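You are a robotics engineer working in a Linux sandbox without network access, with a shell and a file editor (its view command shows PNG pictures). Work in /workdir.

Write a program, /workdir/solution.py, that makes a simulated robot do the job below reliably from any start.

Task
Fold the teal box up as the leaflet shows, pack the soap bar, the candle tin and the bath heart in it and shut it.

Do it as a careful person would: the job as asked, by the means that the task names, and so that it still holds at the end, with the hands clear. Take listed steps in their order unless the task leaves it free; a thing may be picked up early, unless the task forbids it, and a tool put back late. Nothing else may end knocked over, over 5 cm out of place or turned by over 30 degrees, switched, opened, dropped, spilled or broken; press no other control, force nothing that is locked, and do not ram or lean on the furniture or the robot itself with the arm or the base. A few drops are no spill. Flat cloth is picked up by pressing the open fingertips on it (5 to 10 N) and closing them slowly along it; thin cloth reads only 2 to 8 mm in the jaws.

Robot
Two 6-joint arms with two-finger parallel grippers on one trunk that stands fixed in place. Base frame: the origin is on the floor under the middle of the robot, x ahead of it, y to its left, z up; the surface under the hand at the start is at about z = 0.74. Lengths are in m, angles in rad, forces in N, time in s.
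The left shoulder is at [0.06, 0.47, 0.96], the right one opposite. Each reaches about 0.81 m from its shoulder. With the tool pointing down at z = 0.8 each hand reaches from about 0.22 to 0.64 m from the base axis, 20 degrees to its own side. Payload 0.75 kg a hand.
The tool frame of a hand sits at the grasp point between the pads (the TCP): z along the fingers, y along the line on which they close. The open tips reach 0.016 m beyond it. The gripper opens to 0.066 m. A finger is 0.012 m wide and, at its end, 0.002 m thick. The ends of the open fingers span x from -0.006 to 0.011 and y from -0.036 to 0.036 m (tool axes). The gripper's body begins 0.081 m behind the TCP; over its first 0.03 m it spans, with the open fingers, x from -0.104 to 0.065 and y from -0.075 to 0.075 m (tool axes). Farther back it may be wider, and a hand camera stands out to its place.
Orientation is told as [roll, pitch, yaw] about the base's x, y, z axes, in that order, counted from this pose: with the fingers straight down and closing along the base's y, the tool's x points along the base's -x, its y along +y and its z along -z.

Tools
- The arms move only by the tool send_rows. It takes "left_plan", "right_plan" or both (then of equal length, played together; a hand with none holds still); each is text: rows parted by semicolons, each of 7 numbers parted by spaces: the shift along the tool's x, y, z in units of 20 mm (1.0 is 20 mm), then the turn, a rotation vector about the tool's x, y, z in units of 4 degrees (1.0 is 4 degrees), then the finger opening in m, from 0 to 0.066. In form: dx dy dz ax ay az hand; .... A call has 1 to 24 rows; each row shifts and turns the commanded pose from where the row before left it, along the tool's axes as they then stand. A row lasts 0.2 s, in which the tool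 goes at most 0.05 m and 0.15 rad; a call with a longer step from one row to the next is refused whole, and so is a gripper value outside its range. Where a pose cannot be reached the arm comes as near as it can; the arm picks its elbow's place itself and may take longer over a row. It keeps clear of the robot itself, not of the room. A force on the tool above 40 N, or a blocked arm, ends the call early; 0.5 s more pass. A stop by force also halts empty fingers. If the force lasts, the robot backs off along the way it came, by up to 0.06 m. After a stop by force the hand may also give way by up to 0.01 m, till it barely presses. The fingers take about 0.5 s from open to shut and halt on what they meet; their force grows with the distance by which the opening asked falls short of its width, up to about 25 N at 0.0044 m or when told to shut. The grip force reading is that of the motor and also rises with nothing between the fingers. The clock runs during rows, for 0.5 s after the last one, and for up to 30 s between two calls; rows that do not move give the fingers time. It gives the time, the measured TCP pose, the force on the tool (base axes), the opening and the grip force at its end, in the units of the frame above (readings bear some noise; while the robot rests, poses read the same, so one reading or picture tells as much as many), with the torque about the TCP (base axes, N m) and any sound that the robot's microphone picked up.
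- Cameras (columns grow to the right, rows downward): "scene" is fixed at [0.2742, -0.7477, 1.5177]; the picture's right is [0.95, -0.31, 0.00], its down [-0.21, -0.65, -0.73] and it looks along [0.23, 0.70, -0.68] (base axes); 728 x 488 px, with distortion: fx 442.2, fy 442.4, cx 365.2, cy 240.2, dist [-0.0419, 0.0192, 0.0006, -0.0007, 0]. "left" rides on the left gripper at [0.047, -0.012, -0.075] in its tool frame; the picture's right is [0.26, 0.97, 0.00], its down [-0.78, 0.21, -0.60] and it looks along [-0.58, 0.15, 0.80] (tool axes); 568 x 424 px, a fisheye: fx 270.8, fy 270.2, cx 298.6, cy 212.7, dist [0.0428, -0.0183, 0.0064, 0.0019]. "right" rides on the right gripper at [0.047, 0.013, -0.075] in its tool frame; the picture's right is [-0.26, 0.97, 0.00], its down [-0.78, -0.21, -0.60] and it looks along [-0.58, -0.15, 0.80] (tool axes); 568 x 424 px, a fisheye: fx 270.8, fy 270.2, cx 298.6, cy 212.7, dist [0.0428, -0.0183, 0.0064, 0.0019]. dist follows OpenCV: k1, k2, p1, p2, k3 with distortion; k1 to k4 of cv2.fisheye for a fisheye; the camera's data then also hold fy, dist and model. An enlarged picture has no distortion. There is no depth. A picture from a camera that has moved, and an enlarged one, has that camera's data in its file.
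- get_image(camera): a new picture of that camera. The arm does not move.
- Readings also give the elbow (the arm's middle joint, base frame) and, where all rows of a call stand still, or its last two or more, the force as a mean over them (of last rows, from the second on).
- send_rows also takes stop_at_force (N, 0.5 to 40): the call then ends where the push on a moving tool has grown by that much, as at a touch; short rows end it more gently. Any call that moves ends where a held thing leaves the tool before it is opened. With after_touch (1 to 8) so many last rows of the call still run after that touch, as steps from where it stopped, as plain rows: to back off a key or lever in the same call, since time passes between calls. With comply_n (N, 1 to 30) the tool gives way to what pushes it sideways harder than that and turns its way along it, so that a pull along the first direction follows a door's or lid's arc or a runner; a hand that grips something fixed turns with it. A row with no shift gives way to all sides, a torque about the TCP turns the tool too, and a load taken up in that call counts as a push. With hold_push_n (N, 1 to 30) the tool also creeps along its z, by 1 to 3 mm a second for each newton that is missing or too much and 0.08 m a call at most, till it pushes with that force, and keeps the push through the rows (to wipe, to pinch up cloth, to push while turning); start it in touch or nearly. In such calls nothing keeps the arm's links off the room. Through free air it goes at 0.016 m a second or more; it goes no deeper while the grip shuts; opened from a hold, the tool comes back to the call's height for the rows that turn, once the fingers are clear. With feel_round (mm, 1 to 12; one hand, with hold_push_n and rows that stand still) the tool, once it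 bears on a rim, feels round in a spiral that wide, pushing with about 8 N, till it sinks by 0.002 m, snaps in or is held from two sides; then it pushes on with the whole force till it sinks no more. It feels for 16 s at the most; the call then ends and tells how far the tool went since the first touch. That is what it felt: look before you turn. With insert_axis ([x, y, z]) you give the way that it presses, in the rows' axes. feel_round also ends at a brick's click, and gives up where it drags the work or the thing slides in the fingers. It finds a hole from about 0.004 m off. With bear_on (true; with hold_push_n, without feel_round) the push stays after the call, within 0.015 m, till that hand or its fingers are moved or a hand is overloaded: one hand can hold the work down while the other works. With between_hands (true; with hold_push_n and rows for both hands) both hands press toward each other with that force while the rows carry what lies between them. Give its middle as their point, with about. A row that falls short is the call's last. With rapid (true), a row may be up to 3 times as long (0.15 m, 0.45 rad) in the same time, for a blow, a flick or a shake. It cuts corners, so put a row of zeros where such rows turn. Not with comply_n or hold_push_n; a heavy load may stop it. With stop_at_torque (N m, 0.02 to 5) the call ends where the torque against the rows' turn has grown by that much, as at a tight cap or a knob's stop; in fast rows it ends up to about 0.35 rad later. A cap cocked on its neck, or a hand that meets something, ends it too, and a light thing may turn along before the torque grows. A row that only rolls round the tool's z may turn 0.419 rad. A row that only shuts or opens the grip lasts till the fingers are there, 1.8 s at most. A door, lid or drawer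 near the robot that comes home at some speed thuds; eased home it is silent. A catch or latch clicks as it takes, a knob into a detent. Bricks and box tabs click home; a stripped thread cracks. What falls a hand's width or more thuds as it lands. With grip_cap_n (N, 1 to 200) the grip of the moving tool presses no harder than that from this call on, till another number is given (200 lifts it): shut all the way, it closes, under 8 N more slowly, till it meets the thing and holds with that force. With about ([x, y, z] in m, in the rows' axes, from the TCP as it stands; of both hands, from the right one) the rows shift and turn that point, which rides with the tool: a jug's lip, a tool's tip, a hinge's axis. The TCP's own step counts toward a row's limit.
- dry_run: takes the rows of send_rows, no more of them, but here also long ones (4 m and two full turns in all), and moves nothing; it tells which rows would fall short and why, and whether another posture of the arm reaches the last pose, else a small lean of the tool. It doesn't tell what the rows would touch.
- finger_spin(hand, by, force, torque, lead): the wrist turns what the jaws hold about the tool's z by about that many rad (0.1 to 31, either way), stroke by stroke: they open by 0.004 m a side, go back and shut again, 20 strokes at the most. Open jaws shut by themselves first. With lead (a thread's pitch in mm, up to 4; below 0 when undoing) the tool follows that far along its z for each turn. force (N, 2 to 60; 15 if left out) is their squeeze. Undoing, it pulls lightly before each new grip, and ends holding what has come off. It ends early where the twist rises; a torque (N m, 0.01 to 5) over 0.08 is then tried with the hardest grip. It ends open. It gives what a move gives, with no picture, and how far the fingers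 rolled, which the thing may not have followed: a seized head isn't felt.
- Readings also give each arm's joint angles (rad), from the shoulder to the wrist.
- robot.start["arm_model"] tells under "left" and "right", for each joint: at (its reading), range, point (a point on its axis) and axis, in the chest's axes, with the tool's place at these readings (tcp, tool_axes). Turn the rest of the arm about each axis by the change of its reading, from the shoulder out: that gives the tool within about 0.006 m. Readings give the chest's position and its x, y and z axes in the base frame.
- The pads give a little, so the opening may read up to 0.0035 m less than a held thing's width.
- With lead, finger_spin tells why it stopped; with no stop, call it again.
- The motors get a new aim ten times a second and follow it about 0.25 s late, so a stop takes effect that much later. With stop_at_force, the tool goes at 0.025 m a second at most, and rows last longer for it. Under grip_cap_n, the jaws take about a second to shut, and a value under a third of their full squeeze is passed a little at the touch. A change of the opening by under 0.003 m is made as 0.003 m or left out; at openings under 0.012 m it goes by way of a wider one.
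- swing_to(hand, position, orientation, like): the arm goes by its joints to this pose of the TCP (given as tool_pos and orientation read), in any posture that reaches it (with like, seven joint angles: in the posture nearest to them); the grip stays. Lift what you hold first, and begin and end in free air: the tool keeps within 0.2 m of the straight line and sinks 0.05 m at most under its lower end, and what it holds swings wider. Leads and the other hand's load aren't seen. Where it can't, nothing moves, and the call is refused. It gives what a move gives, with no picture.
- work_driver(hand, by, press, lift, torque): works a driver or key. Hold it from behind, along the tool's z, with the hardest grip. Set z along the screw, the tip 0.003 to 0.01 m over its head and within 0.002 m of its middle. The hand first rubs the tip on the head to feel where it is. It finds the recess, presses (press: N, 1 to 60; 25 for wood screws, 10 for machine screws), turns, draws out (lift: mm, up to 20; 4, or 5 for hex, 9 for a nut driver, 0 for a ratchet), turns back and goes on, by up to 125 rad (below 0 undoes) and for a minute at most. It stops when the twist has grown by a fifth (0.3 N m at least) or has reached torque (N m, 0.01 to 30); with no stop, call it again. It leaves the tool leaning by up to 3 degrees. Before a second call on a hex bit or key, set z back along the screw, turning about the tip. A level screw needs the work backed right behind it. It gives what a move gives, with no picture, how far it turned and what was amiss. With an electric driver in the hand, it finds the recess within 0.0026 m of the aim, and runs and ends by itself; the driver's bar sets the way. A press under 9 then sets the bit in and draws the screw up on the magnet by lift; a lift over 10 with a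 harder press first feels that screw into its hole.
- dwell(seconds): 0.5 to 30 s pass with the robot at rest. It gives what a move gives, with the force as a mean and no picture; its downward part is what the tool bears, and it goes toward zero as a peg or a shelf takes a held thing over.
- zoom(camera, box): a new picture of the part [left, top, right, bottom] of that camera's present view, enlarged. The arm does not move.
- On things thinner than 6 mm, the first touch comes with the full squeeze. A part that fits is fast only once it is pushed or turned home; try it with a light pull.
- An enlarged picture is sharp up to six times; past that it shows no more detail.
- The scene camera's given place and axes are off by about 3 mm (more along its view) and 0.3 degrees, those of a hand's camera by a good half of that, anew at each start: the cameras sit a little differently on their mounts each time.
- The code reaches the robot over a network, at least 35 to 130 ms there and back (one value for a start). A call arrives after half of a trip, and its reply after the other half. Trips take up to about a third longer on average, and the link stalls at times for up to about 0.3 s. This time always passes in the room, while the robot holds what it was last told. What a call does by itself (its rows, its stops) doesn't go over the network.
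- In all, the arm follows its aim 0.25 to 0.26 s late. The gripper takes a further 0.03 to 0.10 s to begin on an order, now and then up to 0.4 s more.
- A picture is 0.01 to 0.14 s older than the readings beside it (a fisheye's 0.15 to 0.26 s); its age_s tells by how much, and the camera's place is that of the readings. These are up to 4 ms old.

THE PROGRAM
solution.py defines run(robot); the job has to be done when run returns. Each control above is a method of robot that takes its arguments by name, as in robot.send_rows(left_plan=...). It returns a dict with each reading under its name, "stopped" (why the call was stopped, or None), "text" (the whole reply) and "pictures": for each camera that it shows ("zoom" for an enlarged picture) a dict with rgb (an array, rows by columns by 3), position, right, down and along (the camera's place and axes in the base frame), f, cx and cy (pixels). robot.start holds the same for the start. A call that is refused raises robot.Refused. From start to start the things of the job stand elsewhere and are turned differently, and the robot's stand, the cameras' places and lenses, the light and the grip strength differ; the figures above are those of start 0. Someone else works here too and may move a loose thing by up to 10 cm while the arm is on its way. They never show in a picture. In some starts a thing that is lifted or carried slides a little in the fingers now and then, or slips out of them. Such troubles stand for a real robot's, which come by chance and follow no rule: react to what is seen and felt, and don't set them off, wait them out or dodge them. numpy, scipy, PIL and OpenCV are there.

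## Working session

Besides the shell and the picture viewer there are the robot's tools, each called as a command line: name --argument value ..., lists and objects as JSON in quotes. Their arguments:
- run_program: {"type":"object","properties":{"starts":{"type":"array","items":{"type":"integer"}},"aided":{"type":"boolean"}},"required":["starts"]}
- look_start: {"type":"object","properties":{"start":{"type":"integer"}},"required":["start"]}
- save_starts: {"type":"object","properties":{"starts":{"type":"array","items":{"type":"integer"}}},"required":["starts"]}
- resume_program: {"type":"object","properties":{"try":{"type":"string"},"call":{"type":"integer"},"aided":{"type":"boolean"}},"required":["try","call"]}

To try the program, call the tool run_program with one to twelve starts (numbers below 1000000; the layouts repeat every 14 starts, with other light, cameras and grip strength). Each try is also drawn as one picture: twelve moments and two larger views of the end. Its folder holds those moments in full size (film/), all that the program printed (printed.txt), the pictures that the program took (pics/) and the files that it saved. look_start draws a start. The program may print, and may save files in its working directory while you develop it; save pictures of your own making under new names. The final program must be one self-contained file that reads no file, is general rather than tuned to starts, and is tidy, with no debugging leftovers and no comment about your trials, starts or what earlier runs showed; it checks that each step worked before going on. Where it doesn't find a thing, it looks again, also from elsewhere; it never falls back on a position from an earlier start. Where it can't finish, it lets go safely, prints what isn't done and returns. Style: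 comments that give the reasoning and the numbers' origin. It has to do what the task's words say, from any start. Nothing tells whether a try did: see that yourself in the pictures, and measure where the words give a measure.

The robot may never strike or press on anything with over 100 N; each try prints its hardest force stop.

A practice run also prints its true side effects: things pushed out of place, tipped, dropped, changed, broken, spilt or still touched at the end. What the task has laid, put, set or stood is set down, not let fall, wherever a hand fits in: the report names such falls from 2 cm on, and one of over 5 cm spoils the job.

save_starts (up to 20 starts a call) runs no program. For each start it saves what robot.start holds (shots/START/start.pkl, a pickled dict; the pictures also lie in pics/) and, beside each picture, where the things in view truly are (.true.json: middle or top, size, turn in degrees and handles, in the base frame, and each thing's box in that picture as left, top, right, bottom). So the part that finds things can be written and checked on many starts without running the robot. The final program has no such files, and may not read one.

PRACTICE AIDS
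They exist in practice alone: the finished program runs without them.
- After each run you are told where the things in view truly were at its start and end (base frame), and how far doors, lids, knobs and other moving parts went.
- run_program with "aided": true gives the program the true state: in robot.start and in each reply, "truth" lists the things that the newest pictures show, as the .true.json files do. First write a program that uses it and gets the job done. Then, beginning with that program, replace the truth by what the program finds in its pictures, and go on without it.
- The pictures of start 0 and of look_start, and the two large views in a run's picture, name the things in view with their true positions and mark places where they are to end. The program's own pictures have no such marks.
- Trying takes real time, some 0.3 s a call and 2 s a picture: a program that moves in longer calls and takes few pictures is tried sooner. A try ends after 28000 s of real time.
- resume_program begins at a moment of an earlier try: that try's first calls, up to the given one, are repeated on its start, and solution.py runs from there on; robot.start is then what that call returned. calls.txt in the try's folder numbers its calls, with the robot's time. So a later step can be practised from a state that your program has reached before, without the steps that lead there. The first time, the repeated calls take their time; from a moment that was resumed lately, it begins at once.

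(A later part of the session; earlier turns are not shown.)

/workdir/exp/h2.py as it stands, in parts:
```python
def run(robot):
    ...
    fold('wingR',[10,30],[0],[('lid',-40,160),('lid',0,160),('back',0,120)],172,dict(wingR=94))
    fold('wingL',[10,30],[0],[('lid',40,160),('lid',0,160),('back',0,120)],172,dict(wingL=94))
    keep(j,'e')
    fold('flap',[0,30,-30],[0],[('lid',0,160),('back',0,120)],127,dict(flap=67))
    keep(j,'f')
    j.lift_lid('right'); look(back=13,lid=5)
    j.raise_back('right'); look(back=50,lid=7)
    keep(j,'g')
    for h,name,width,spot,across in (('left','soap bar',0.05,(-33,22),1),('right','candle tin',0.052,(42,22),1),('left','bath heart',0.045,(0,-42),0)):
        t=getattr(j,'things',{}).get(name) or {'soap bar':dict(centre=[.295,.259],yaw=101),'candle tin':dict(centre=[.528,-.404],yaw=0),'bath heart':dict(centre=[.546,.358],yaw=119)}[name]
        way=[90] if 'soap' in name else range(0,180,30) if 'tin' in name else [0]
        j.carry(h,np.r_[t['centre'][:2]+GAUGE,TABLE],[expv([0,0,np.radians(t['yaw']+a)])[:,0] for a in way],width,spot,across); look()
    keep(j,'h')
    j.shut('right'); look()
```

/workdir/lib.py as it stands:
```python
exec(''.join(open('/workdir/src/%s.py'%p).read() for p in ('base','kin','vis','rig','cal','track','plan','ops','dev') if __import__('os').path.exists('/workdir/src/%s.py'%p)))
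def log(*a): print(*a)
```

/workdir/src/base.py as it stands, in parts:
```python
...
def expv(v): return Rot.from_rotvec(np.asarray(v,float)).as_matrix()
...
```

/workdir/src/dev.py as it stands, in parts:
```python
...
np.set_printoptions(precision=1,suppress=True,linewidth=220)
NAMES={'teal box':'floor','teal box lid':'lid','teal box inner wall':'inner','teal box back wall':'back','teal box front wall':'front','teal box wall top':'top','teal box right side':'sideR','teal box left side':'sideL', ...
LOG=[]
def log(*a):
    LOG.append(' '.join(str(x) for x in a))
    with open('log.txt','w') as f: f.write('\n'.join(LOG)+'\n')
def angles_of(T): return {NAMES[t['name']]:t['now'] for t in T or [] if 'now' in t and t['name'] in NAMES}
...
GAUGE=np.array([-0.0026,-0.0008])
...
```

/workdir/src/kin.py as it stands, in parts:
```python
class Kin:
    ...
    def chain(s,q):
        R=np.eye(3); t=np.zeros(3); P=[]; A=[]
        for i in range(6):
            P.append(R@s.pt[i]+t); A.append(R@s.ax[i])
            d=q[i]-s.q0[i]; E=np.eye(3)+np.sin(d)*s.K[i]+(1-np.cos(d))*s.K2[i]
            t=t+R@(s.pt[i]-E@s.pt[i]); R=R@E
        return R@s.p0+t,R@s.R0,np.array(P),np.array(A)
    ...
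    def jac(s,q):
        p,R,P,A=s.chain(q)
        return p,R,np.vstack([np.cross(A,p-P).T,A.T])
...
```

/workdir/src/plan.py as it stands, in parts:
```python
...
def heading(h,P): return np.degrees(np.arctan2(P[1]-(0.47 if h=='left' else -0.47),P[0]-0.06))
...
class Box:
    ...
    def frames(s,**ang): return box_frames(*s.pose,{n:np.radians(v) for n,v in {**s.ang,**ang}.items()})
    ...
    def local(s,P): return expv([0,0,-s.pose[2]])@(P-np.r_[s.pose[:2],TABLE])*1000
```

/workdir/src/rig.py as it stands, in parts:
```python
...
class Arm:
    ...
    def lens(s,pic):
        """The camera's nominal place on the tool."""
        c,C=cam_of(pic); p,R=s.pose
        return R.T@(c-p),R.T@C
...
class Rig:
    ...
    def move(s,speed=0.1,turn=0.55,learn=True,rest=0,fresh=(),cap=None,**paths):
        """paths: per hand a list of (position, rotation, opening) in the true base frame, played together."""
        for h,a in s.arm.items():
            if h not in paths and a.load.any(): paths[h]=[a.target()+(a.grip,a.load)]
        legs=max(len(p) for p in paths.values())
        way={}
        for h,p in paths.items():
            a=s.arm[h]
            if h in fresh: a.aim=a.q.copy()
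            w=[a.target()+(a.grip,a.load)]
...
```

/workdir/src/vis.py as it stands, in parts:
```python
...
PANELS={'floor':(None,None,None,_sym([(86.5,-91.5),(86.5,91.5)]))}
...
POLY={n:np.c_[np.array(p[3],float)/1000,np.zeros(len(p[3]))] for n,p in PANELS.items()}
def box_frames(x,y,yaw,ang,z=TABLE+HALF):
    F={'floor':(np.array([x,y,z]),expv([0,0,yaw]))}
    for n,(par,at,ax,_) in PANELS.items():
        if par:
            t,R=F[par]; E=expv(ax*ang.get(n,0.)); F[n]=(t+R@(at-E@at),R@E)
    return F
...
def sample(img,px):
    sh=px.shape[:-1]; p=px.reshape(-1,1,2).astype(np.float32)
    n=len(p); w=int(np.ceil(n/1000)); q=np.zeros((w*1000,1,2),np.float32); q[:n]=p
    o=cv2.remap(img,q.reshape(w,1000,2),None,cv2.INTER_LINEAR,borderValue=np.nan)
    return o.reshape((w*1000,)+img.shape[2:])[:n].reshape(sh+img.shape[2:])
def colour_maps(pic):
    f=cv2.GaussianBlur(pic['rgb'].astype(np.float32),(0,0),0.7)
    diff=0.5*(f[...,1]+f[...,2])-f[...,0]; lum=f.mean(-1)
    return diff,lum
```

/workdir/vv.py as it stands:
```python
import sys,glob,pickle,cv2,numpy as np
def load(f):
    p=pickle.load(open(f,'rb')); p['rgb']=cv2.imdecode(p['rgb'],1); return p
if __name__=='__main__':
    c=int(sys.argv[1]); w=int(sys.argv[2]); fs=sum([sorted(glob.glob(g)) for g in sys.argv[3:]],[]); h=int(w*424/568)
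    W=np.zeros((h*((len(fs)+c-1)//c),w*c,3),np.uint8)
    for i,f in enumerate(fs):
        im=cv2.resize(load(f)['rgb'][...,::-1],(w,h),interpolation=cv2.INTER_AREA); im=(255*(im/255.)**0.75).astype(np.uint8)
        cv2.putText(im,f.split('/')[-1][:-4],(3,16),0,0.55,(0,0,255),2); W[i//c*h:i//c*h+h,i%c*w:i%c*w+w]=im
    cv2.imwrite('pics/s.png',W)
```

View /workdir/pics/s.png

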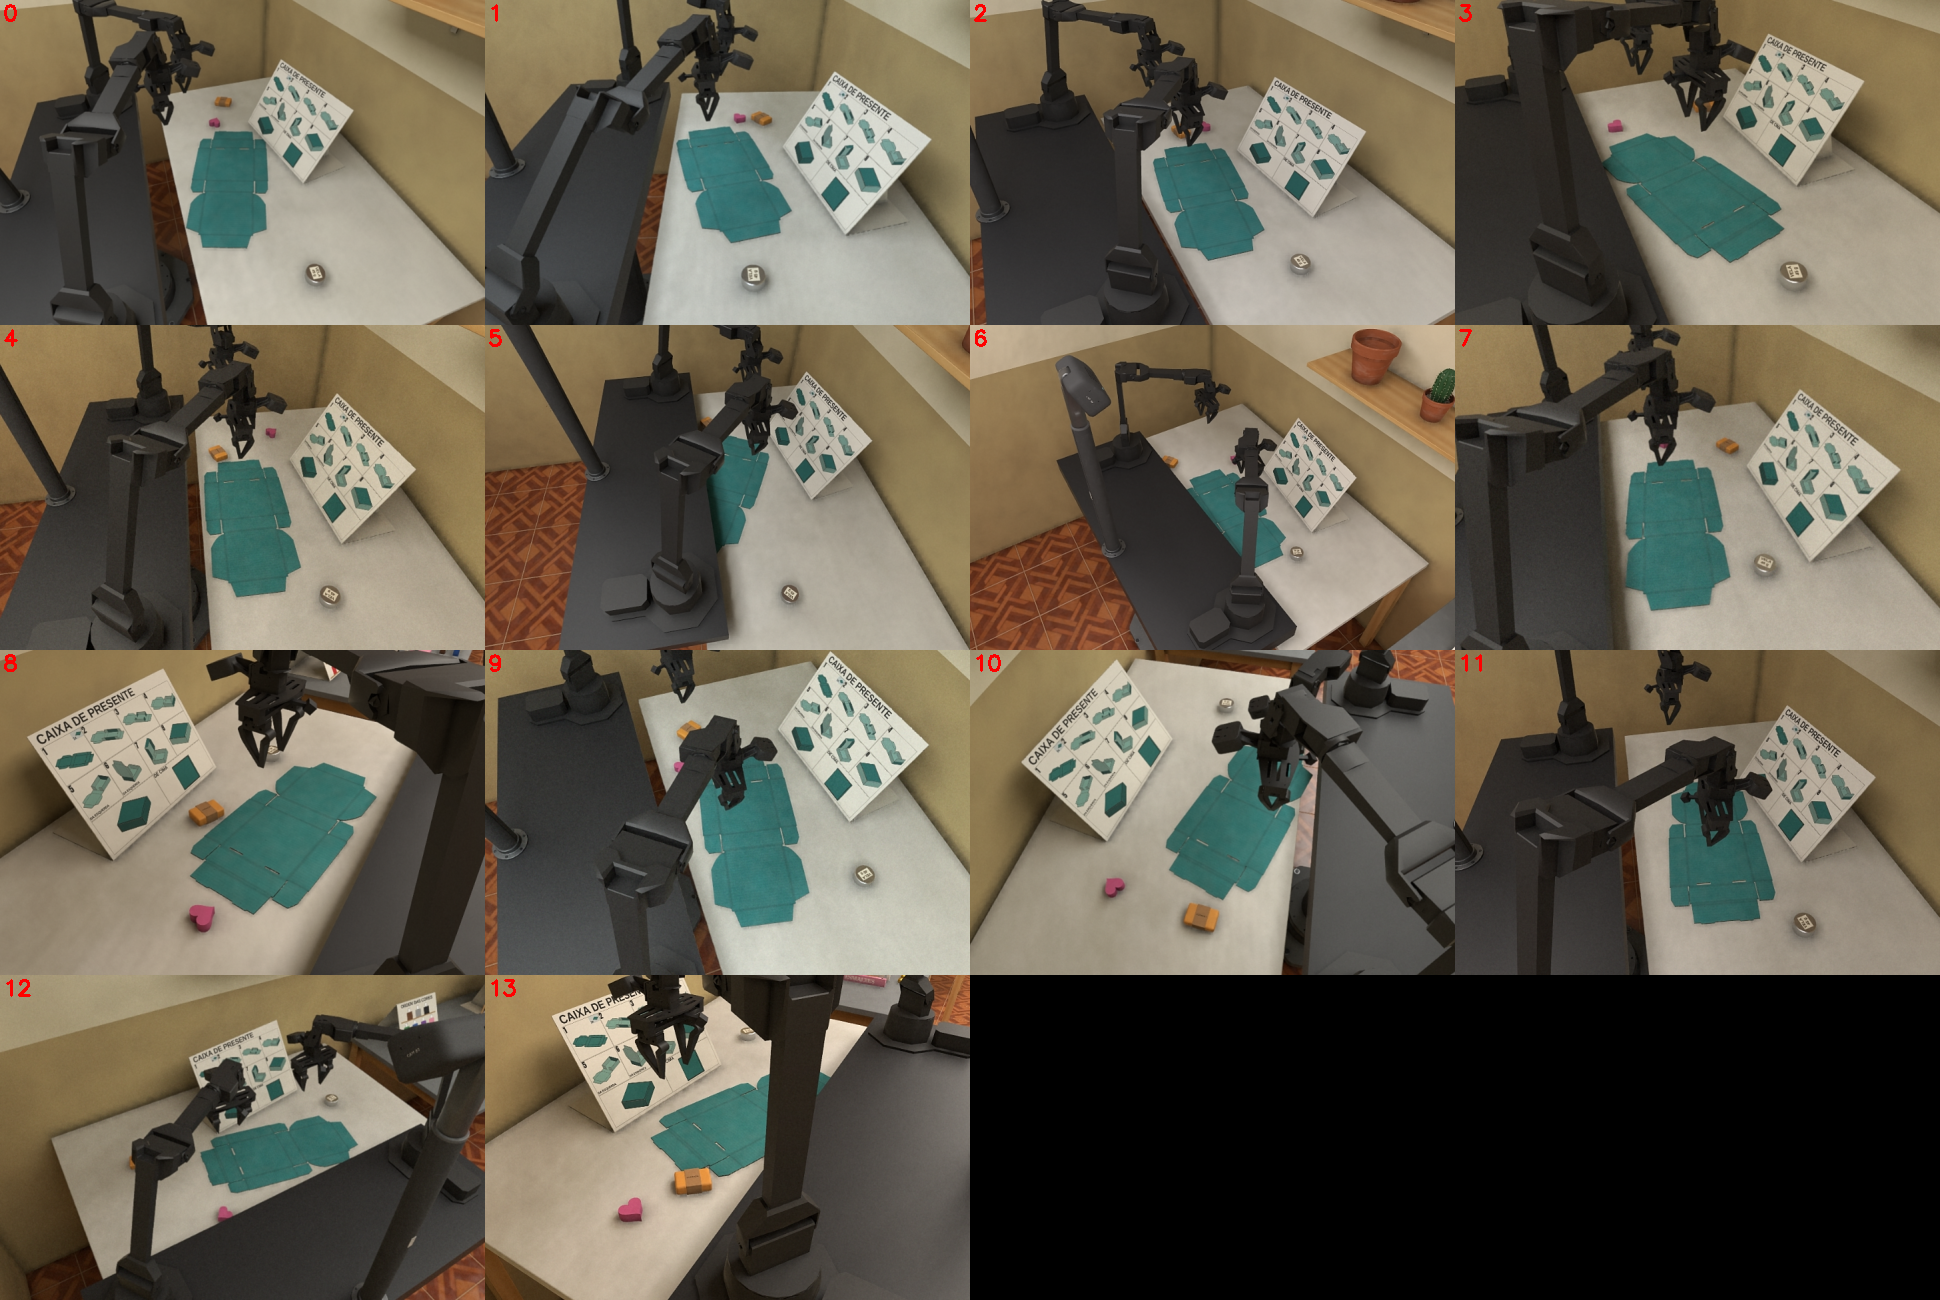

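```bash
cd /workdir && cat > src/track.py <<'E'
NAMES_=list(PANELS)
def _rim():
    """All panels' outlines in short pieces: start, outward direction, panel, next piece, whether it is a cut edge."""
    P,O,K,N,cut=[],[],[],[],[]
    for k,(n,Q) in enumerate(POLY.items()):
        first=len(P); joined=[m for m,p in PANELS.items() if p[0]==n or (m==n and p[0])]
        for a,b in zip(Q,np.roll(Q,-1,0)):
            L=np.linalg.norm(b-a); t=(b-a)/L; crease=any(np.linalg.norm(np.cross(x-PANELS[m][1],PANELS[m][2]))<1e-4 and np.linalg.norm(np.cross(t,PANELS[m][2]))<1e-3 for m in joined for x in [a])
            for f in np.linspace(0,1,int(L/0.02)+2)[:-1]:
                P.append(a+f*(b-a)); O.append([t[1],-t[0],0]); K.append(k); N.append(len(P)); cut.append(not crease)
        N[-1]=first
    return [np.array(x) for x in (P,O,K,N,cut)]
RIM_P,RIM_O,RIM_K,RIM_NEXT,RIM_CUT=_rim()
RIM_SPLIT=np.flatnonzero(np.diff(RIM_K))+1
PANEL_LO=np.array([P.min(0) for P in POLY.values()]); PANEL_HI=np.array([P.max(0) for P in POLY.values()])
def disc(r): return cv2.getStructuringElement(cv2.MORPH_ELLIPSE,(2*r+1,2*r+1))
class View:
    """A picture sorted by colour: how teal each pixel is, and where that tells something about the box."""
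    def __init__(s,pic):
        s.pic=pic; s.cam=pic['cam']; diff,lum=colour_maps(pic); t=diff/(lum+10)
        grey=np.abs(t)<0.13; s.white=np.percentile(lum[grey],85); bright=grey&(lum>0.7*s.white)
        t-=np.median(t[bright]); level=np.median(t[t>0.25]) if (t>0.25).any() else 0.5
        s.lum,s.tint=lum,t; s.teal=np.clip(t/(0.75*level),0,1).astype(np.float32)
        s.table=(np.abs(t)<0.12)&(lum>0.52*s.white)
        other=cv2.morphologyEx((~s.table&(s.teal<0.6)).astype(np.uint8),cv2.MORPH_OPEN,disc(3))
        s.known=1-cv2.dilate(other,disc(3)).astype(np.float32)
    def project(s,P): return project(s.pic,P,s.cam)
def draw_box(view,frames,corner,size,scale):
    """The box as the view would show it: 1 on its teal faces, 0 on its brown cut edges and around it."""
    t=np.array([frames[n][0] for n in PANELS]); R=np.array([frames[n][1] for n in PANELS]); eye=view.cam[0]
    P=t[RIM_K]+np.einsum('nij,nj->ni',R[RIM_K],RIM_P); seen_from=np.einsum('kij,ki->kj',R,eye-t)
    up=(R[:,:,2]*HALF*np.sign(seen_from[:,2:]))[RIM_K]
    px=np.round(((view.project(np.vstack([P+up,P-up]))-corner+0.5)*scale-0.5)*16).astype(np.int32); near,far=px[:len(P)],px[len(P):]
    facing=((seen_from[RIM_K]-RIM_P)*RIM_O).sum(1)>0; quads=np.stack([near,near[RIM_NEXT],far[RIM_NEXT],far],1)
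    cut=np.flatnonzero(facing&RIM_CUT); M=np.einsum('kij,nki->nkj',R,((P+P[RIM_NEXT])/2)[cut,None]-t)
    f=M[...,2]/(M[...,2]-seen_from[:,2]); X=(M+f[...,None]*(seen_from-M))[...,:2]
    hidden=((f>0)&(f<1)&(np.abs(M[...,2])>0.001)&((X>PANEL_LO[:,:2])&(X<PANEL_HI[:,:2])).all(-1)).any(1)
    im=np.zeros((int(size[1]*scale),int(size[0]*scale)),np.uint8)
    for outline in np.split(near,RIM_SPLIT): cv2.fillPoly(im,[outline],255,shift=4)
    for q in quads[facing&~RIM_CUT]: cv2.fillConvexPoly(im,q,255,shift=4)
    for q in quads[cut[~hidden]]: cv2.fillConvexPoly(im,q,0,shift=4)
    return im
class Match:
    """Compares drawings of the box with some views, at one coarseness (pixels)."""
    def __init__(s,views,frames,coarse,margin):
        s.coarse=coarse; s.parts=[]
        P=np.vstack([t+POLY[n]@R.T for n,(t,R) in frames.items()])
        for v in views:
            px=v.project(P); lo=np.maximum(px.min(0)-margin,0).astype(int); size=(np.minimum(px.max(0)+margin,v.teal.shape[::-1])-lo).astype(int)//4*4
            if size.min()<16: continue
            shrink=lambda im:cv2.resize(im[lo[1]:lo[1]+size[1],lo[0]:lo[0]+size[0]],tuple(size//coarse),interpolation=cv2.INTER_AREA)
            s.parts.append((v,lo,size,shrink(v.teal),shrink(v.known)))
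    def misfit(s,frames):
        out=[]
        for v,lo,size,teal,known in s.parts:
            im=cv2.resize(draw_box(v,frames,lo,size,2/s.coarse),teal.shape[::-1],interpolation=cv2.INTER_AREA).astype(np.float32)/255
            out.append(cv2.GaussianBlur((im-teal)*known,(0,0),1.2).ravel())
        return np.concatenate(out)*s.coarse
def fit_box(views,pose,ang,doubt,levels=(4,2,1),reach=0.01):
    """Least squares for the pose and for the creases in doubt (degrees each). Gives pose, angles and misfit."""
    free=list(doubt); x0=np.r_[pose,[ang.get(n,0.) for n in free]]; sd=np.r_[reach,reach,reach*6,[doubt[n] for n in free]]
    angles=lambda x:{**ang,**dict(zip(free,x[3:]))}; frames=lambda x:box_frames(*x[:3],{n:np.radians(v) for n,v in angles(x).items()}); x=x0.copy()
    for coarse in levels:
        m=Match(views,frames(x),coarse,12*coarse); step=coarse*np.r_[0.0008,0.0008,0.004,[0.4 if n in ('back','lid') else 1.5 for n in free]]
        cost=lambda r,x:r@r+PRIOR*(((x-x0)/sd)**2).sum(); r=m.misfit(frames(x))
        for _ in range(5):
            J=np.array([m.misfit(frames(x+d))-m.misfit(frames(x-d)) for d in np.diag(step)])/2; w=PRIOR*(step/sd)**2
            d=-np.linalg.solve(J@J.T+np.diag(w),J@r+w*(x-x0)/step)
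            best=min(((m.misfit(frames(x+k*d*step)),x+k*d*step) for k in (0.5,1,2)),key=lambda c:cost(*c))
            gain=cost(r,x)-cost(*best)
            if gain>0: r,x=best
            if gain<1.: break
    return x[:3],angles(x),float(r@r)
PRIOR=3.
E
cat > tt.py <<'E'
import sys,time
from lib import *
from vv import load
import glob
def truth_state(ps):
    T={t['name']:t for p in ps for t in p['truth']}.values(); B=Box(ps[0]['box']); B.ang={**ps[0]['ang'],**angles_of(T)}; N={NAMES[t['name']]:t for t in T if t['name'] in NAMES}
    if 'back' not in N and B.ang.get('back')==50: B.ang['back']=32
    F=B.frames(); mid=lambda n:(POLY[n].min(0)+POLY[n].max(0))/2
    names=[n for n in N if not n.startswith('wing')]
    A=np.array([B.local(F[n][0]+F[n][1]@mid(n))[:2]/1000 for n in names]); Bt=np.array([N[n]['centre'][:2] for n in names])+GAUGE
    a,b=A-A.mean(0),Bt-Bt.mean(0); yaw=np.arctan2((a[:,0]*b[:,1]-a[:,1]*b[:,0]).sum(),(a*b).sum())
    B.pose=np.r_[Bt.mean(0)-expv([0,0,yaw])[:2,:2]@A.mean(0),yaw]; return B,set(N)
def overlay(v,F):
    im=(255*(v.pic['rgb'][...,::-1]/255.)**0.75).astype(np.uint8).copy(); d=cv2.resize(draw_box(v,F,np.zeros(2),im.shape[1::-1],2),im.shape[1::-1],interpolation=cv2.INTER_AREA)
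    e=(cv2.GaussianBlur(d/255.,(0,0),0.7)-v.teal)*v.known; o=np.dstack([128-e*127,128-np.abs(e)*127,128+e*127])*(0.5+0.5*v.known[...,None]); o[...,1]+=v.teal*40
    return np.hstack([im,o.astype(np.uint8)])
def pairs(run,kind='look'):
    fs=sorted(glob.glob(run+'/v*_%s_l.pkl'%kind))
    return [(f,f[:-15]+'%04d_%s_r.pkl'%(int(f[-15:-11])+1,kind)) for f in fs]
if __name__=='__main__':
    rng=np.random.default_rng(0)
    for a,b in pairs('runs/047_start4')+pairs('runs/048_start4')+pairs('runs/049_start4'):
        ps=[load(a),load(b)]; B,seen=truth_state(ps); V=[View(p) for p in ps]
        doubt={n:15 for n,v in B.ang.items() if abs(v)>1}; t0=time.time()
        pose,ang,c=fit_box(V,B.pose+rng.normal(size=3)*[.005,.005,.03],{n:v+rng.normal()*5*(n in doubt) for n,v in B.ang.items()},doubt)
        print(a[5:8],a[-15:-11],'%.1fs'%(time.time()-t0),(pose-B.pose)*[1000,1000,57.3],'c %.0f'%c,' '.join('%s %.0f%+.0f%s'%(n,B.ang[n],ang[n]-B.ang[n],'' if n in seen else '?') for n in doubt if abs(ang[n]-B.ang[n])>1.5))
        if a[-15:-11] in sys.argv: cv2.imwrite('pics/o%s.png'%a[-15:-11],np.vstack([overlay(v,box_frames(*pose,{n:np.radians(x) for n,x in ang.items()})) for v in V]))
E
python3 tt.py 0186 0455 0112
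```

```text
047 0025 0.1s [-1.7  0.7  0.2] c 1360 
047 0036 0.1s [-0.8  0.5  0. ] c 1231 
047 0049 0.1s [-1.4  0.7 -0.6] c 1137 
047 0068 0.1s [-0.9 -0.4 -0.2] c 1381 fearL -38-2
047 0079 0.2s [-1.7  0.8  0. ] c 1487 fearL -38-2
047 0092 0.2s [0.1 0.4 0.1] c 1454 fearL -38-2
047 0112 0.2s [-1.2  0.7  0.2] c 1550 sideR 93+2 bearR -39-7
047 0130 0.2s [-1.  -0.8 -0.2] c 1506 bearL 90+4? sideL 93-4? sideR 93+2
047 0148 0.2s [-0.4  0.2  0.2] c 1468 fearL -38-2 bearL 90+4? sideL 93-3? bearR 90+10?
047 0166 0.3s [-0.7  0.7  0. ] c 1282 bearL 90+4? sideL 93-5? bearR 95+2
047 0184 0.3s [ 0.5  1.  -0.2] c 1295 fearR 95+2 fearL 91+2 bearL 90+5? sideL 93-4?
047 0197 0.3s [-0.1  0.1 -0.1] c 1349 fearR 94+5 fearL 91+3 bearL 90+4? sideL 93-6? sideR 90+4? bearR 95-8
048 0186 0.3s [ 0.1  0.6 -0. ] c 1226 fearR 95+3 fearL 91+2 bearL 90+5? sideL 93-5? bearR 95-2
048 0206 0.3s [-0.9  0.1  0.2] c 1340 fearR 95+4 fearL 91+5 sideL 93-5? sideR 90+2? bearR 95-5
048 0219 0.4s [-0.5  0.4  0.1] c 1306 fearR 95+4 fearL 91+2 bearL 90+4? sideL 93-5? sideR 90+5?
048 0257 0.2s [-3.2 -1.2  0. ] c 573 inner 99-3 top 80-6 front 90+3 fearR 90+8 fearL 90+3 bearL 90+5? sideL 93-6? sideR 90+4? bearR 94-9
048 0272 0.3s [-0.7 -0.6  0.1] c 656 inner 99-8 front 90+3 wingR 20-4 fearR 90+2 fearL 90+6 bearL 90-6? sideL 93-3? sideR 90+2? bearR 94-4
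048 0287 0.3s [-2.6  0.3  0.4] c 597 inner 99+6 top 80-2 front 90+2 wingR 94+3 bearL 90+6? sideL 93-3? sideR 90+3? bearR 94+6
048 0300 0.4s [-1.4  0.3 -0.2] c 649 inner 99-3 top 80+3 wingR 94+2 bearL 90+6? sideL 93-3?
048 0313 0.3s [-0.8  1.  -0.3] c 659 inner 99-6 top 80-4 wingL 28-4 wingR 94+2 fearR 90+2 bearL 90+5? sideL 93-3? bearR 94-3?
048 0326 0.1s [-0.9  0.7 -0.4] c 656 inner 99-2 top 80-2 front 90+3 wingL 34-12 fearR 90+3 fearL 90+2 bearL 93-3 sideL 93-3? sideR 91+5?
048 0341 0.4s [-1.6  0.4  0.2] c 685 top 80-9 front 90+3 wingR 94+2 fearR 90+8 fearL 90+2 bearL 93+2? sideR 91+2
048 0354 0.6s [-0.5  0.6  0.1] c 772 inner 99-4 top 80-5 wingR 94+2 fearL 90+4 bearL 93+2?
048 0367 0.3s [-1.  -0.3  0.1] c 921 inner 99-7 flap 69+3 top 80-4 front 90+2 wingR 94+2 fearL 90+4 bearL 93+3? bearR 94+6?
048 0385 0.5s [-1.2  3.2  0.2] c 2259 flap 69+29 front 90+3 wingL 92+6 wingR 94+45 fearR 90-12 fearL 90+2 back 13+2? bearL 93-2? sideR 91+2
048 0399 0.5s [ 0.7 -2.3  0.2] c 763 inner 84+5 lid 8-11 flap 69+7 top 95+3 front 90+2 wingL 92+3 wingR 94+7 back 32+14? sideR 91+2 bearR 94-6?
048 0418 0.6s [-1.  -5.9  0.2] c 777 inner 84+4 lid 8+15 flap 69-3 top 95+8 front 90-3 fearR 90-3 fearL 90-22 back 32-6? bearR 94+5?
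048 0438 0.4s [-1.1 -3.9 -0.1] c 604 flap 69+2 top 95+4 wingR 94-4 fearL 90+2 back 32+5? bearL 93+2? sideR 91+2 bearR 94-7?
048 0455 0.5s [-0.9 -2.7  0.2] c 665 inner 84-5 lid 8+7 flap 69-2 fearR 90+4 bearR 94-2?
048 0495 0.5s [ -2.  -21.9  -1.5] c 5784 lid 60+52? flap 70-73 top 95-53 front 90-65 wingL 92+11? fearR 90-52 back 90-27? bearL 93-8 bearR 94-12
049 0496 0.4s [-1.1 -0.1  0.1] c 1602 inner 85+7 lid 91+3 flap 88-8 top 94-3 front 90+4 fearR 90+6 fearL 90+5?
```

```bash
cd /workdir && python3 -c "
import cv2,numpy as np
a=cv2.imread('pics/o0186.png'); b=cv2.imread('pics/o0455.png')
c=lambda im,x0,y0,x1,y1:np.hstack([im[y0:y1,x0:x1],im[y0:y1,568+x0:568+x1]])
r=[c(a,150,0,400,320),c(a,180,424,430,744),c(b,150,0,400,320),c(b,200,424,450,744)]
cv2.imwrite('pics/s.png',cv2.resize(np.vstack([np.hstack(r[:2]),np.hstack(r[2:])]),None,fx=1.9,fy=1.9,interpolation=cv2.INTER_CUBIC))"
```

```text
(no output)
```

View /workdir/pics/s.png

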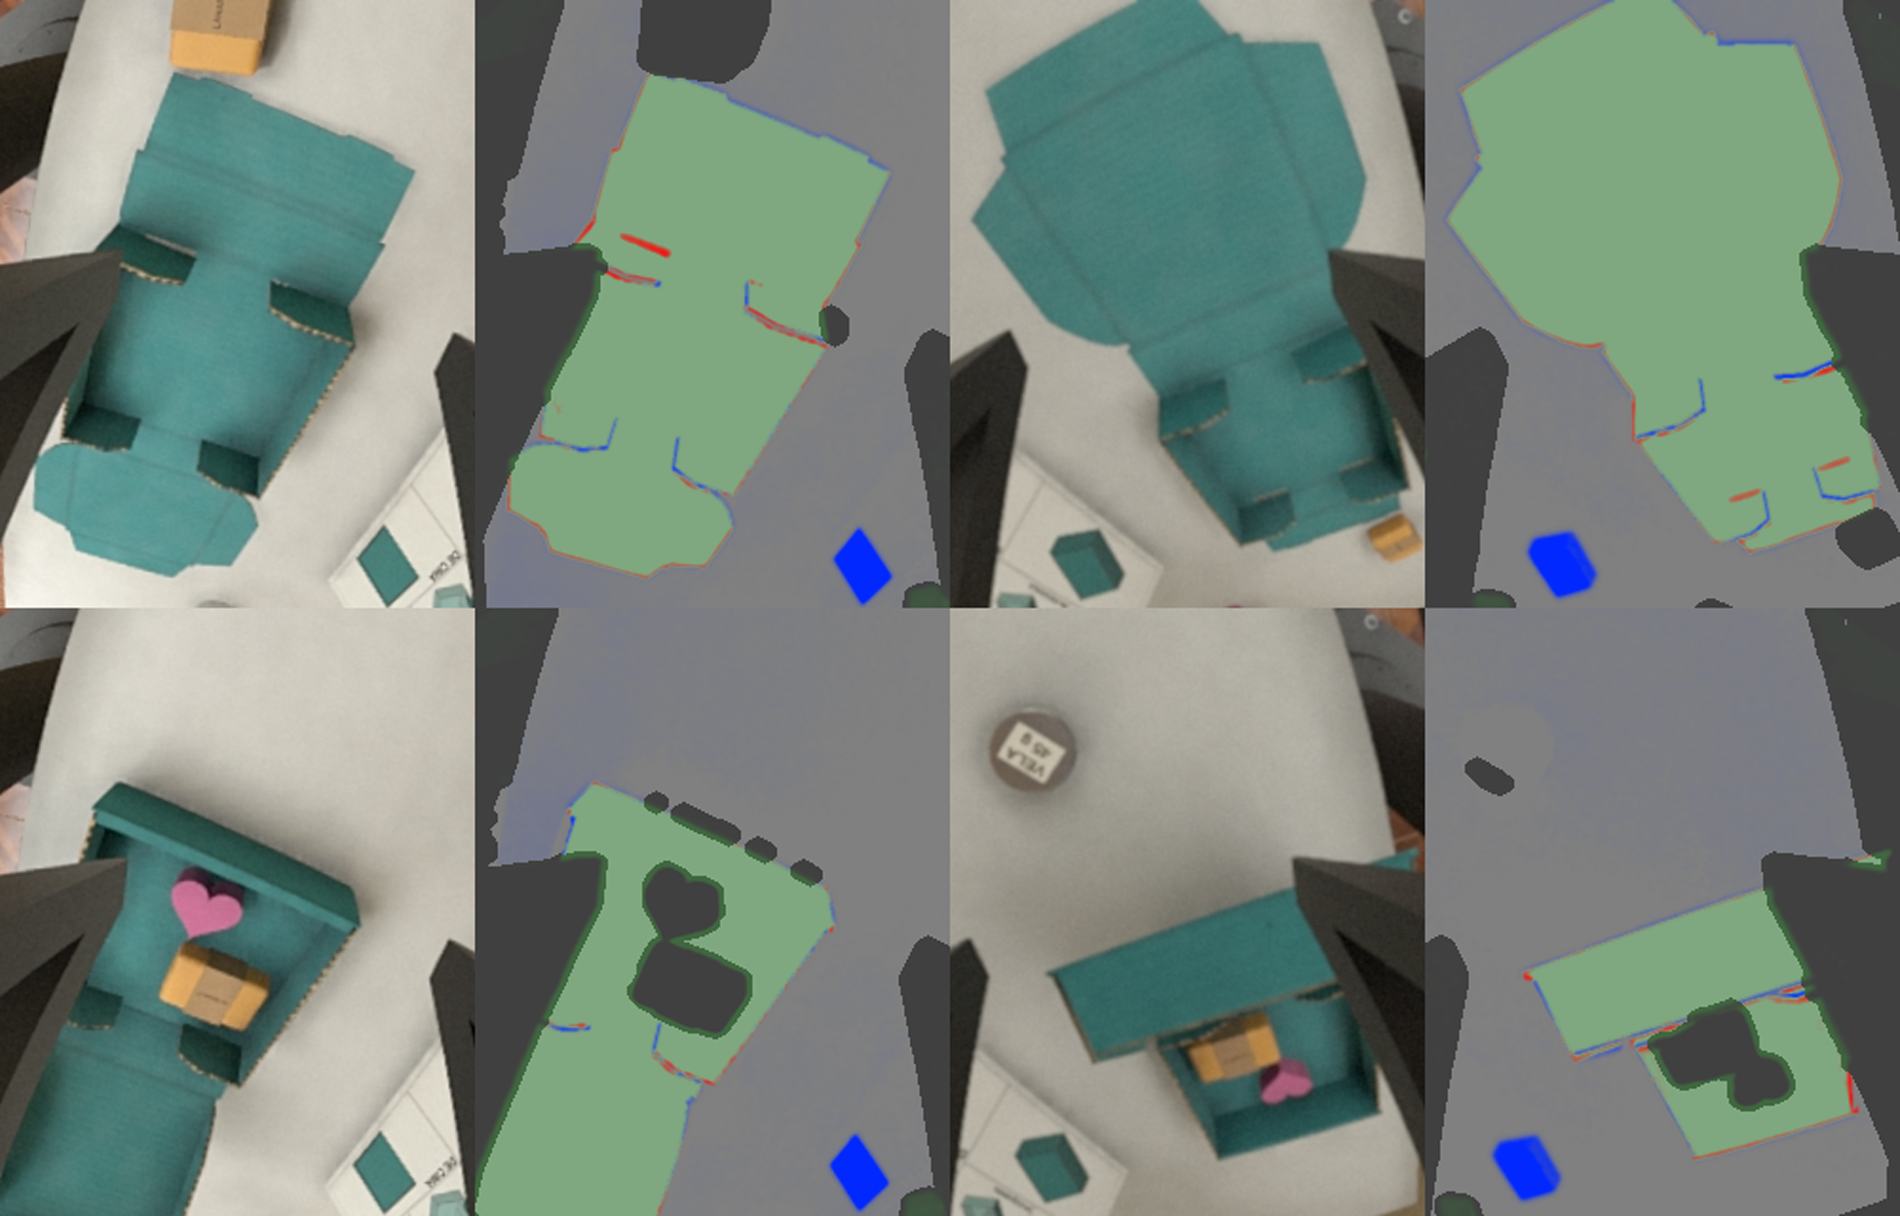

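```bash
cd /workdir && cat > t3.py <<'E'
from lib import *
from vv import load
import glob,json
def ortho(pic,c,z,half=0.06,res=0.001,cam=None):
    g=np.arange(-half,half,res); X,Y=np.meshgrid(g,g); P=np.c_[X.ravel()+c[0],-Y.ravel()+c[1],np.full(X.size,z)]
    return np.nan_to_num(sample(pic['rgb'].astype(np.float32),project(pic,P,cam).reshape(X.shape+(2,))))
out=[]
for k in range(14):
    s=pickle.load(open(f'shots/{k}/start.pkl','rb'))
    for cam in ('scene','right'):
        d=json.load(open(f'shots/{k}/pics/000_{cam}.true.json')); d=d if isinstance(d,list) else d.get('things',d)
        for t in d:
            if t['name']=='candle tin': out.append((f'{k}{cam[0]}',ortho(s['pictures'][cam],t['centre'],0.767)))
for f in sorted(glob.glob('runs/048_start4/v*.pkl')):
    p=load(f)
    for t in p['truth']:
        if t['name']=='candle tin' and ('peek' in f or len(out)%3==0): out.append((f[-15:-4:1].replace('_','')[:9],ortho(p,np.array(t['centre'][:2])+GAUGE,0.767,cam=p['cam'])))
ims=[]
for n,im in out[:60]:
    im=cv2.resize((255*(im[...,::-1]/255.)**0.8).astype(np.uint8),(160,160)); cv2.putText(im,n,(2,12),0,0.45,(0,0,255),1); ims.append(im)
ims+=[ims[0]*0]*(-len(ims)%10)
cv2.imwrite('pics/s.png',np.vstack([np.hstack(ims[i:i+10]) for i in range(0,len(ims),10)]))
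E
python3 t3.py; python3 - <<'E'
import json,glob
d=json.load(open('/workdir/shots/5/pics/000_scene.true.json')); d=d if isinstance(d,list) else d.get('things',d)
print([t for t in d if not t['name'].startswith('teal')])
E
```

```text
[{'name': 'soap bar', 'centre': [0.232, 0.289, 0.752], 'size': [0.075, 0.05, 0.024], 'yaw': -63.0, 'tilt': 0, 'foot_top_z': [0.74, 0.764], 'box': [322, 138, 341, 156]}, {'name': 'candle tin', 'centre': [0.378, -0.512, 0.753], 'size': [0.052, 0.052, 0.027], 'yaw': 132.0, 'tilt': 0, 'foot_top_z': [0.74, 0.767], 'box': [443, 390, 472, 420]}, {'name': 'bath heart', 'centre': [0.402, 0.317, 0.751], 'size': [0.05, 0.045, 0.022], 'yaw': 137.0, 'tilt': 0, 'foot_top_z': [0.74, 0.762]}, {'name': 'leaflet', 'centre': [0.62, 0.036, 0.873], 'size': [0.42, 0.193, 0.265], 'yaw': -80.0, 'tilt': 0, 'foot_top_z': [0.74, 1.005], 'box': [421, 69, 581, 264]}]
```

View /workdir/pics/s.png

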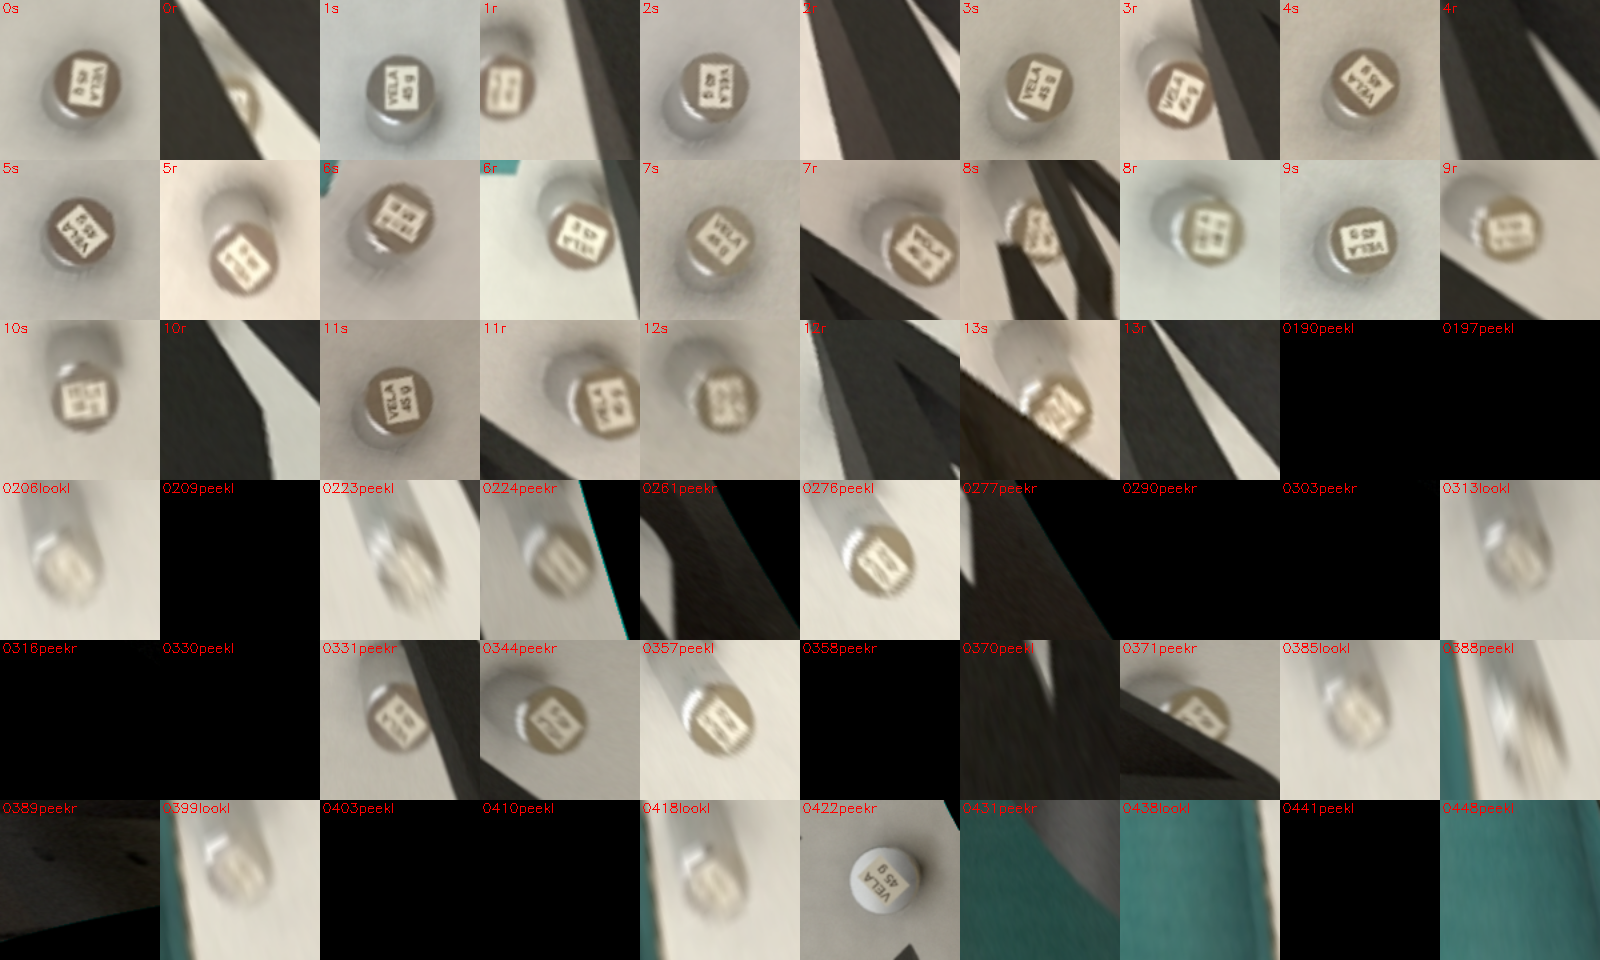

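```bash
mkdir -p /workdir/new && cd /workdir/new && cat > a_geometry.py <<'E'
"""Fold the teal mailer box, pack the soap bar, the candle tin and the bath heart in it, and shut it.

The flat blank first serves as a target to calibrate the arms and the cameras. From then on a loop looks at the box,
fits a model of its hinged panels to the pictures and does the first step that is still missing, so that every step is
checked, and done again if it did not take. Card springs back, so each crease is folded well past its final angle
while the other hand holds the box.

Lengths are in m and forces in N, but places on the blank are in mm; angles of creases and leans are in degrees.
"""
import itertools
import re
from collections import Counter
from typing import NamedTuple

import cv2
import numpy as np
from scipy.ndimage import binary_fill_holes
from scipy.optimize import least_squares
from scipy.spatial.distance import cdist
from scipy.spatial.transform import Rotation

HANDS = ('left', 'right')
SIGN = {'left': 1, 'right': -1}      # the side of y on which each arm stands
TABLE = 0.74
OPEN = 0.066
TIP = 0.016                          # the finger ends lie this far beyond the TCP ...
TIP_X = 0.0035                       # ... and their middle this far along the tool's x
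UP = np.array([0., 0., 1.])
HANGING = np.diag([-1., 1., -1.])    # the tool's axes at orientation (0, 0, 0)


class Trouble(Exception):
    """A step went wrong; the hands back off and the box is looked at again."""


class Stuck(Exception):
    """The job cannot go on."""


# ---------------------------------------------------------------- poses

def turn(vector):
    """Rotation matrix of a rotation vector."""
    return cv2.Rodrigues(np.array(vector, float))[0]


def turn_of(matrix):
    return Rotation.from_matrix(matrix).as_rotvec()


def unit(vector):
    return vector / np.linalg.norm(vector)


def wrap(angle):
    return (angle + np.pi) % (2 * np.pi) - np.pi


def cos_sin(degrees):
    return np.cos(np.radians(degrees)), np.sin(np.radians(degrees))


def compass(vector):
    return np.degrees(np.arctan2(vector[1], vector[0]))


def other(hand):
    return HANDS[1 - HANDS.index(hand)]


class Pose(NamedTuple):
    """A goal for a hand: TCP, tool axes, finger opening, and the force and torque that it is to exert there."""
    p: np.ndarray
    R: np.ndarray
    gap: float = 0.
    load: np.ndarray = np.zeros(6)

    def moved(self, shift):
        """Shifted, and without load."""
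        return Pose(self.p + shift, self.R, self.gap)

    def above(self, height):
        return self.moved(UP * height)

    def slack(self):
        return self.above(0)

    def opened(self, gap):
        return self._replace(gap=gap)

    def pushing(self, point, force):
        return self._replace(load=self.load + np.r_[force, np.cross(point - self.p, force)])

    def towards(self, goal, part):
        return Pose(self.p + part * (goal.p - self.p), self.R @ turn(part * turn_of(self.R.T @ goal.R)),
                    self.gap + part * (goal.gap - self.gap), self.load + part * (goal.load - self.load))

    def apart(self, goal):
        """Distance and angle to another pose."""
        return np.linalg.norm(goal.p - self.p), np.linalg.norm(turn_of(self.R.T @ goal.R))


def pointing(heading, lean, roll=0.):
    """Tool axes with the fingers leaning from straight down towards a compass heading."""
    return turn(UP * np.radians(heading)) @ turn([0, -np.radians(lean), 0]) @ HANGING @ turn(UP * np.radians(roll))


def closing(line, lean=0., flip=1, down=-UP):
    """Tool axes that close along a line; the fingers point `down` as far as they can, then lean about that line."""
    y = unit(line) * flip
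    z = turn(unit(line) * np.radians(lean)) @ unit(down - y * (y @ down))
    return np.c_[np.cross(y, z), y, z]


def tip_at(point, R, gap=0., pad=None):
    """Pose with the middle of the finger ends at a point; with `pad`, the end of the finger that faces that way."""
    offset = R @ [TIP_X, 0, TIP]
    if pad is not None:
        offset = offset - R[:, 1] * np.sign(R[:, 1] @ pad) * gap / 2
    return Pose(point - offset, R, gap)


def corner_drop(R, pad=None):
    """How far the lowest corner of a leaning finger end (about 10 by 2 mm) lies under the point placed by tip_at."""
    across = abs(R[2, 1]) if pad is None else max(0, R[2, 1] * np.sign(R[:, 1] @ pad))
    return 0.0052 * abs(R[2, 0]) + 0.0017 * across


# ---------------------------------------------------------------- the box

HALF = 0.0015     # half the thickness of the board


class Panel(NamedTuple):
    parent: str
    crease: np.ndarray     # a point on the crease that joins it to its parent
    axis: np.ndarray       # it folds up about this direction
    outline: np.ndarray


def blank_panels():
    """The die-cut blank, measured in enlarged pictures: u across (+u is side 'R'), v from the front to the lid."""
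    def mirrored(points):
        return [(-u, v) for u, v in points[::-1]]

    def add(name, parent, crease, outward, points):
        panels[name] = Panel(parent, np.r_[crease, 0] / 1000, np.cross(np.r_[outward, 0], UP),
                             np.c_[points, np.zeros(len(points))] / 1000)

    panels = {}
    for name, parent, v, half in (
            ('floor', None, 0, [(86.5, -91.5), (86.5, 91.5)]),
            ('front', 'floor', -91.5, [(87.5, -142.6), (87.5, -91.5)]),
            ('top', 'front', -142.6, [(83.5, -149.3), (83.5, -142.6)]),
            ('inner', 'top', -149.3,
             [(29.5, -197.3), (32, -200.3), (62, -200.3), (64.8, -197.3), (80.2, -197.3), (83.3, -149.3)]),
            ('back', 'floor', 91.5, [(86.3, 91.5), (86.3, 142.6)]),
            ('lid', 'back', 142.6, [(81.9, 142.6), (81.9, 315.6)]),
            ('flap', 'lid', 315.6, [(76.5, 315.6), (64.8, 357.6)])):
        add(name, parent, (0, v), (0, np.sign(v)), half + mirrored(half))
    for sign, side, arrange in ((1, 'R', list), (-1, 'L', mirrored)):
        add('side' + side, 'floor', (86.5 * sign, 0), (sign, 0),
            arrange([(86.5, -88.3), (136.8, -88.3), (136.8, 88.3), (86.5, 88.3)]))
        add('front ear' + side, 'side' + side, (112 * sign, -88.3), (0, -1),
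            arrange([(89.7, -146.8), (124.9, -146.8), (134.8, -127.3), (134.8, -88.3), (89.7, -88.3)]))
        add('back ear' + side, 'side' + side, (112 * sign, 88.3), (0, 1),
            arrange([(89.7, 88.3), (134.8, 88.3), (134.8, 126), (124.9, 146), (89.7, 146)]))
        add('wing' + side, 'lid', (81.9 * sign, 229), (sign, 0),
            arrange([(81.9, 148.3), (90.3, 150.6), (98.8, 156.3), (107.3, 165.7), (115.8, 179), (124.2, 195.4),
                     (124.2, 291.2), (81.9, 308)]))
    return panels


PANELS = blank_panels()
PANEL_LOW = np.array([panel.outline.min(0) for panel in PANELS.values()])
PANEL_HIGH = np.array([panel.outline.max(0) for panel in PANELS.values()])


class Box:
    """The floor's place on the table (x, y, yaw in rad) and the creases' angles (0 flat, 90 folded)."""

    def __init__(self, pose, angles=()):
        self.pose = np.array(pose, float)
        self.angles = {**dict.fromkeys(PANELS, 0.), **dict(angles)}
        self.frames = {'floor': (np.r_[self.pose[:2], TABLE + HALF], turn(UP * self.pose[2]))}
        for name, panel in PANELS.items():
            if panel.parent:
                origin, R = self.frames[panel.parent]
                fold = turn(panel.axis * np.radians(self.angles[name]))
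                self.frames[name] = origin + R @ (panel.crease - fold @ panel.crease), R @ fold

    def __getitem__(self, name):
        return self.angles[name]

    def folded(self, angles=(), **more):
        return Box(self.pose, {**self.angles, **dict(angles), **more})

    def placed(self, pose):
        return Box(pose, self.angles)

    def at(self, name, u, v, w=0.):
        """The point of a panel that lies at (u, v) on the flat blank, w mm towards the inside from mid-board."""
        origin, R = self.frames[name]
        return origin + R @ [u, v, w] / 1000

    def axes(self, name):
        return self.frames[name][1]

    def local(self, point):
        """(u, v) in mm of a point over the table."""
        return ((np.r_[point[:2], 0] - self.frames['floor'][0]) @ self.axes('floor'))[:2] * 1000

    def crease(self, name, along=0.):
        """A point `along` mm on a panel's crease, and there the parent's outward direction and inner normal."""
        panel = PANELS[name]
        origin, R = self.frames[panel.parent]
        return origin + R @ (panel.crease + np.abs(panel.axis) * along / 1000), R @ np.cross(UP, panel.axis), R[:, 2]

    def corners(self):
        return np.vstack([origin + PANELS[name].outline @ R.T for name, (origin, R) in self.frames.items()])

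    def distance(self, points, leave_out=()):
        """From each point to the nearest panel, taken as its bounding rectangle."""
        nearest = np.full(points.shape[:-1], 1.)
        for (name, (origin, R)), low, high in zip(self.frames.items(), PANEL_LOW, PANEL_HIGH):
            if name not in leave_out:
                local = (points - origin) @ R
                nearest = np.minimum(nearest, np.linalg.norm(local - np.clip(local, low, high), axis=-1))
        return nearest


def depth_of(name):
    """From a panel's crease to its far edge."""
    panel = PANELS[name]
    return ((panel.outline - panel.crease) @ np.cross(UP, panel.axis)).max()


def rim_pieces(length):
    """The outlines in pieces: start, end, outward direction, panel number, and whether the piece is a cut edge."""
    pieces = []
    for number, (name, panel) in enumerate(PANELS.items()):
        creases = [p for p in PANELS.values() if p.parent == name or (p is panel and p.parent)]
        for a, b in zip(panel.outline, np.roll(panel.outline, -1, 0)):
            cut = not any(np.abs(np.cross([a - p.crease, b - p.crease], p.axis)).max() < 1e-4 for p in creases)
            points = np.linspace(a, b, int(np.linalg.norm(b - a) / length) + 2)
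            pieces += [(p, q, np.cross(unit(b - a), UP), number, cut) for p, q in zip(points, points[1:])]
    return [np.array(column) for column in zip(*pieces)]


E
cat > b_motion.py <<'E'
# ---------------------------------------------------------------- the arms

JOINTS = [0, 1, 3, 4, 5, 6]     # the third of the seven joint readings never moves
# Measured on the arms: how far each joint stops short of its aim by friction, and its stiffness in N m / rad.
FRICTION = np.radians([0.30, 0.55, 0.50, 0.20, 0.15, 0.30])
STIFFNESS = np.array([78., 240, 245, 42, 75, 20])


class Chain:
    """Kinematics of one arm, from robot.start['arm_model']."""

    def __init__(self, start, hand):
        model, axes, chest = start['arm_model'][hand], np.array(start['chest axes']), np.array(start['chest position'])
        self.zero, self.limits = np.array(model['at'])[JOINTS], np.array(model['range'])[JOINTS]
        self.points = np.array(model['point'])[JOINTS] @ axes + chest
        self.axes = np.array([unit(axis) for axis in np.array(model['axis'])[JOINTS] @ axes])
        left, _, right = np.linalg.svd((np.array(model['tool_axes']) @ axes).T)
        self.tool = Pose(np.array(model['tcp']) @ axes + chest, left @ right)

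    def forward(self, q):
        """The tool's pose and its Jacobian."""
        R, shift, points, axes = np.eye(3), np.zeros(3), [], []
        for point, axis, angle in zip(self.points, self.axes, q - self.zero):
            points.append(R @ point + shift)
            axes.append(R @ axis)
            step = turn(axis * angle)
            shift, R = shift + R @ (point - step @ point), R @ step
        pose = Pose(R @ self.tool.p + shift, R @ self.tool.R)
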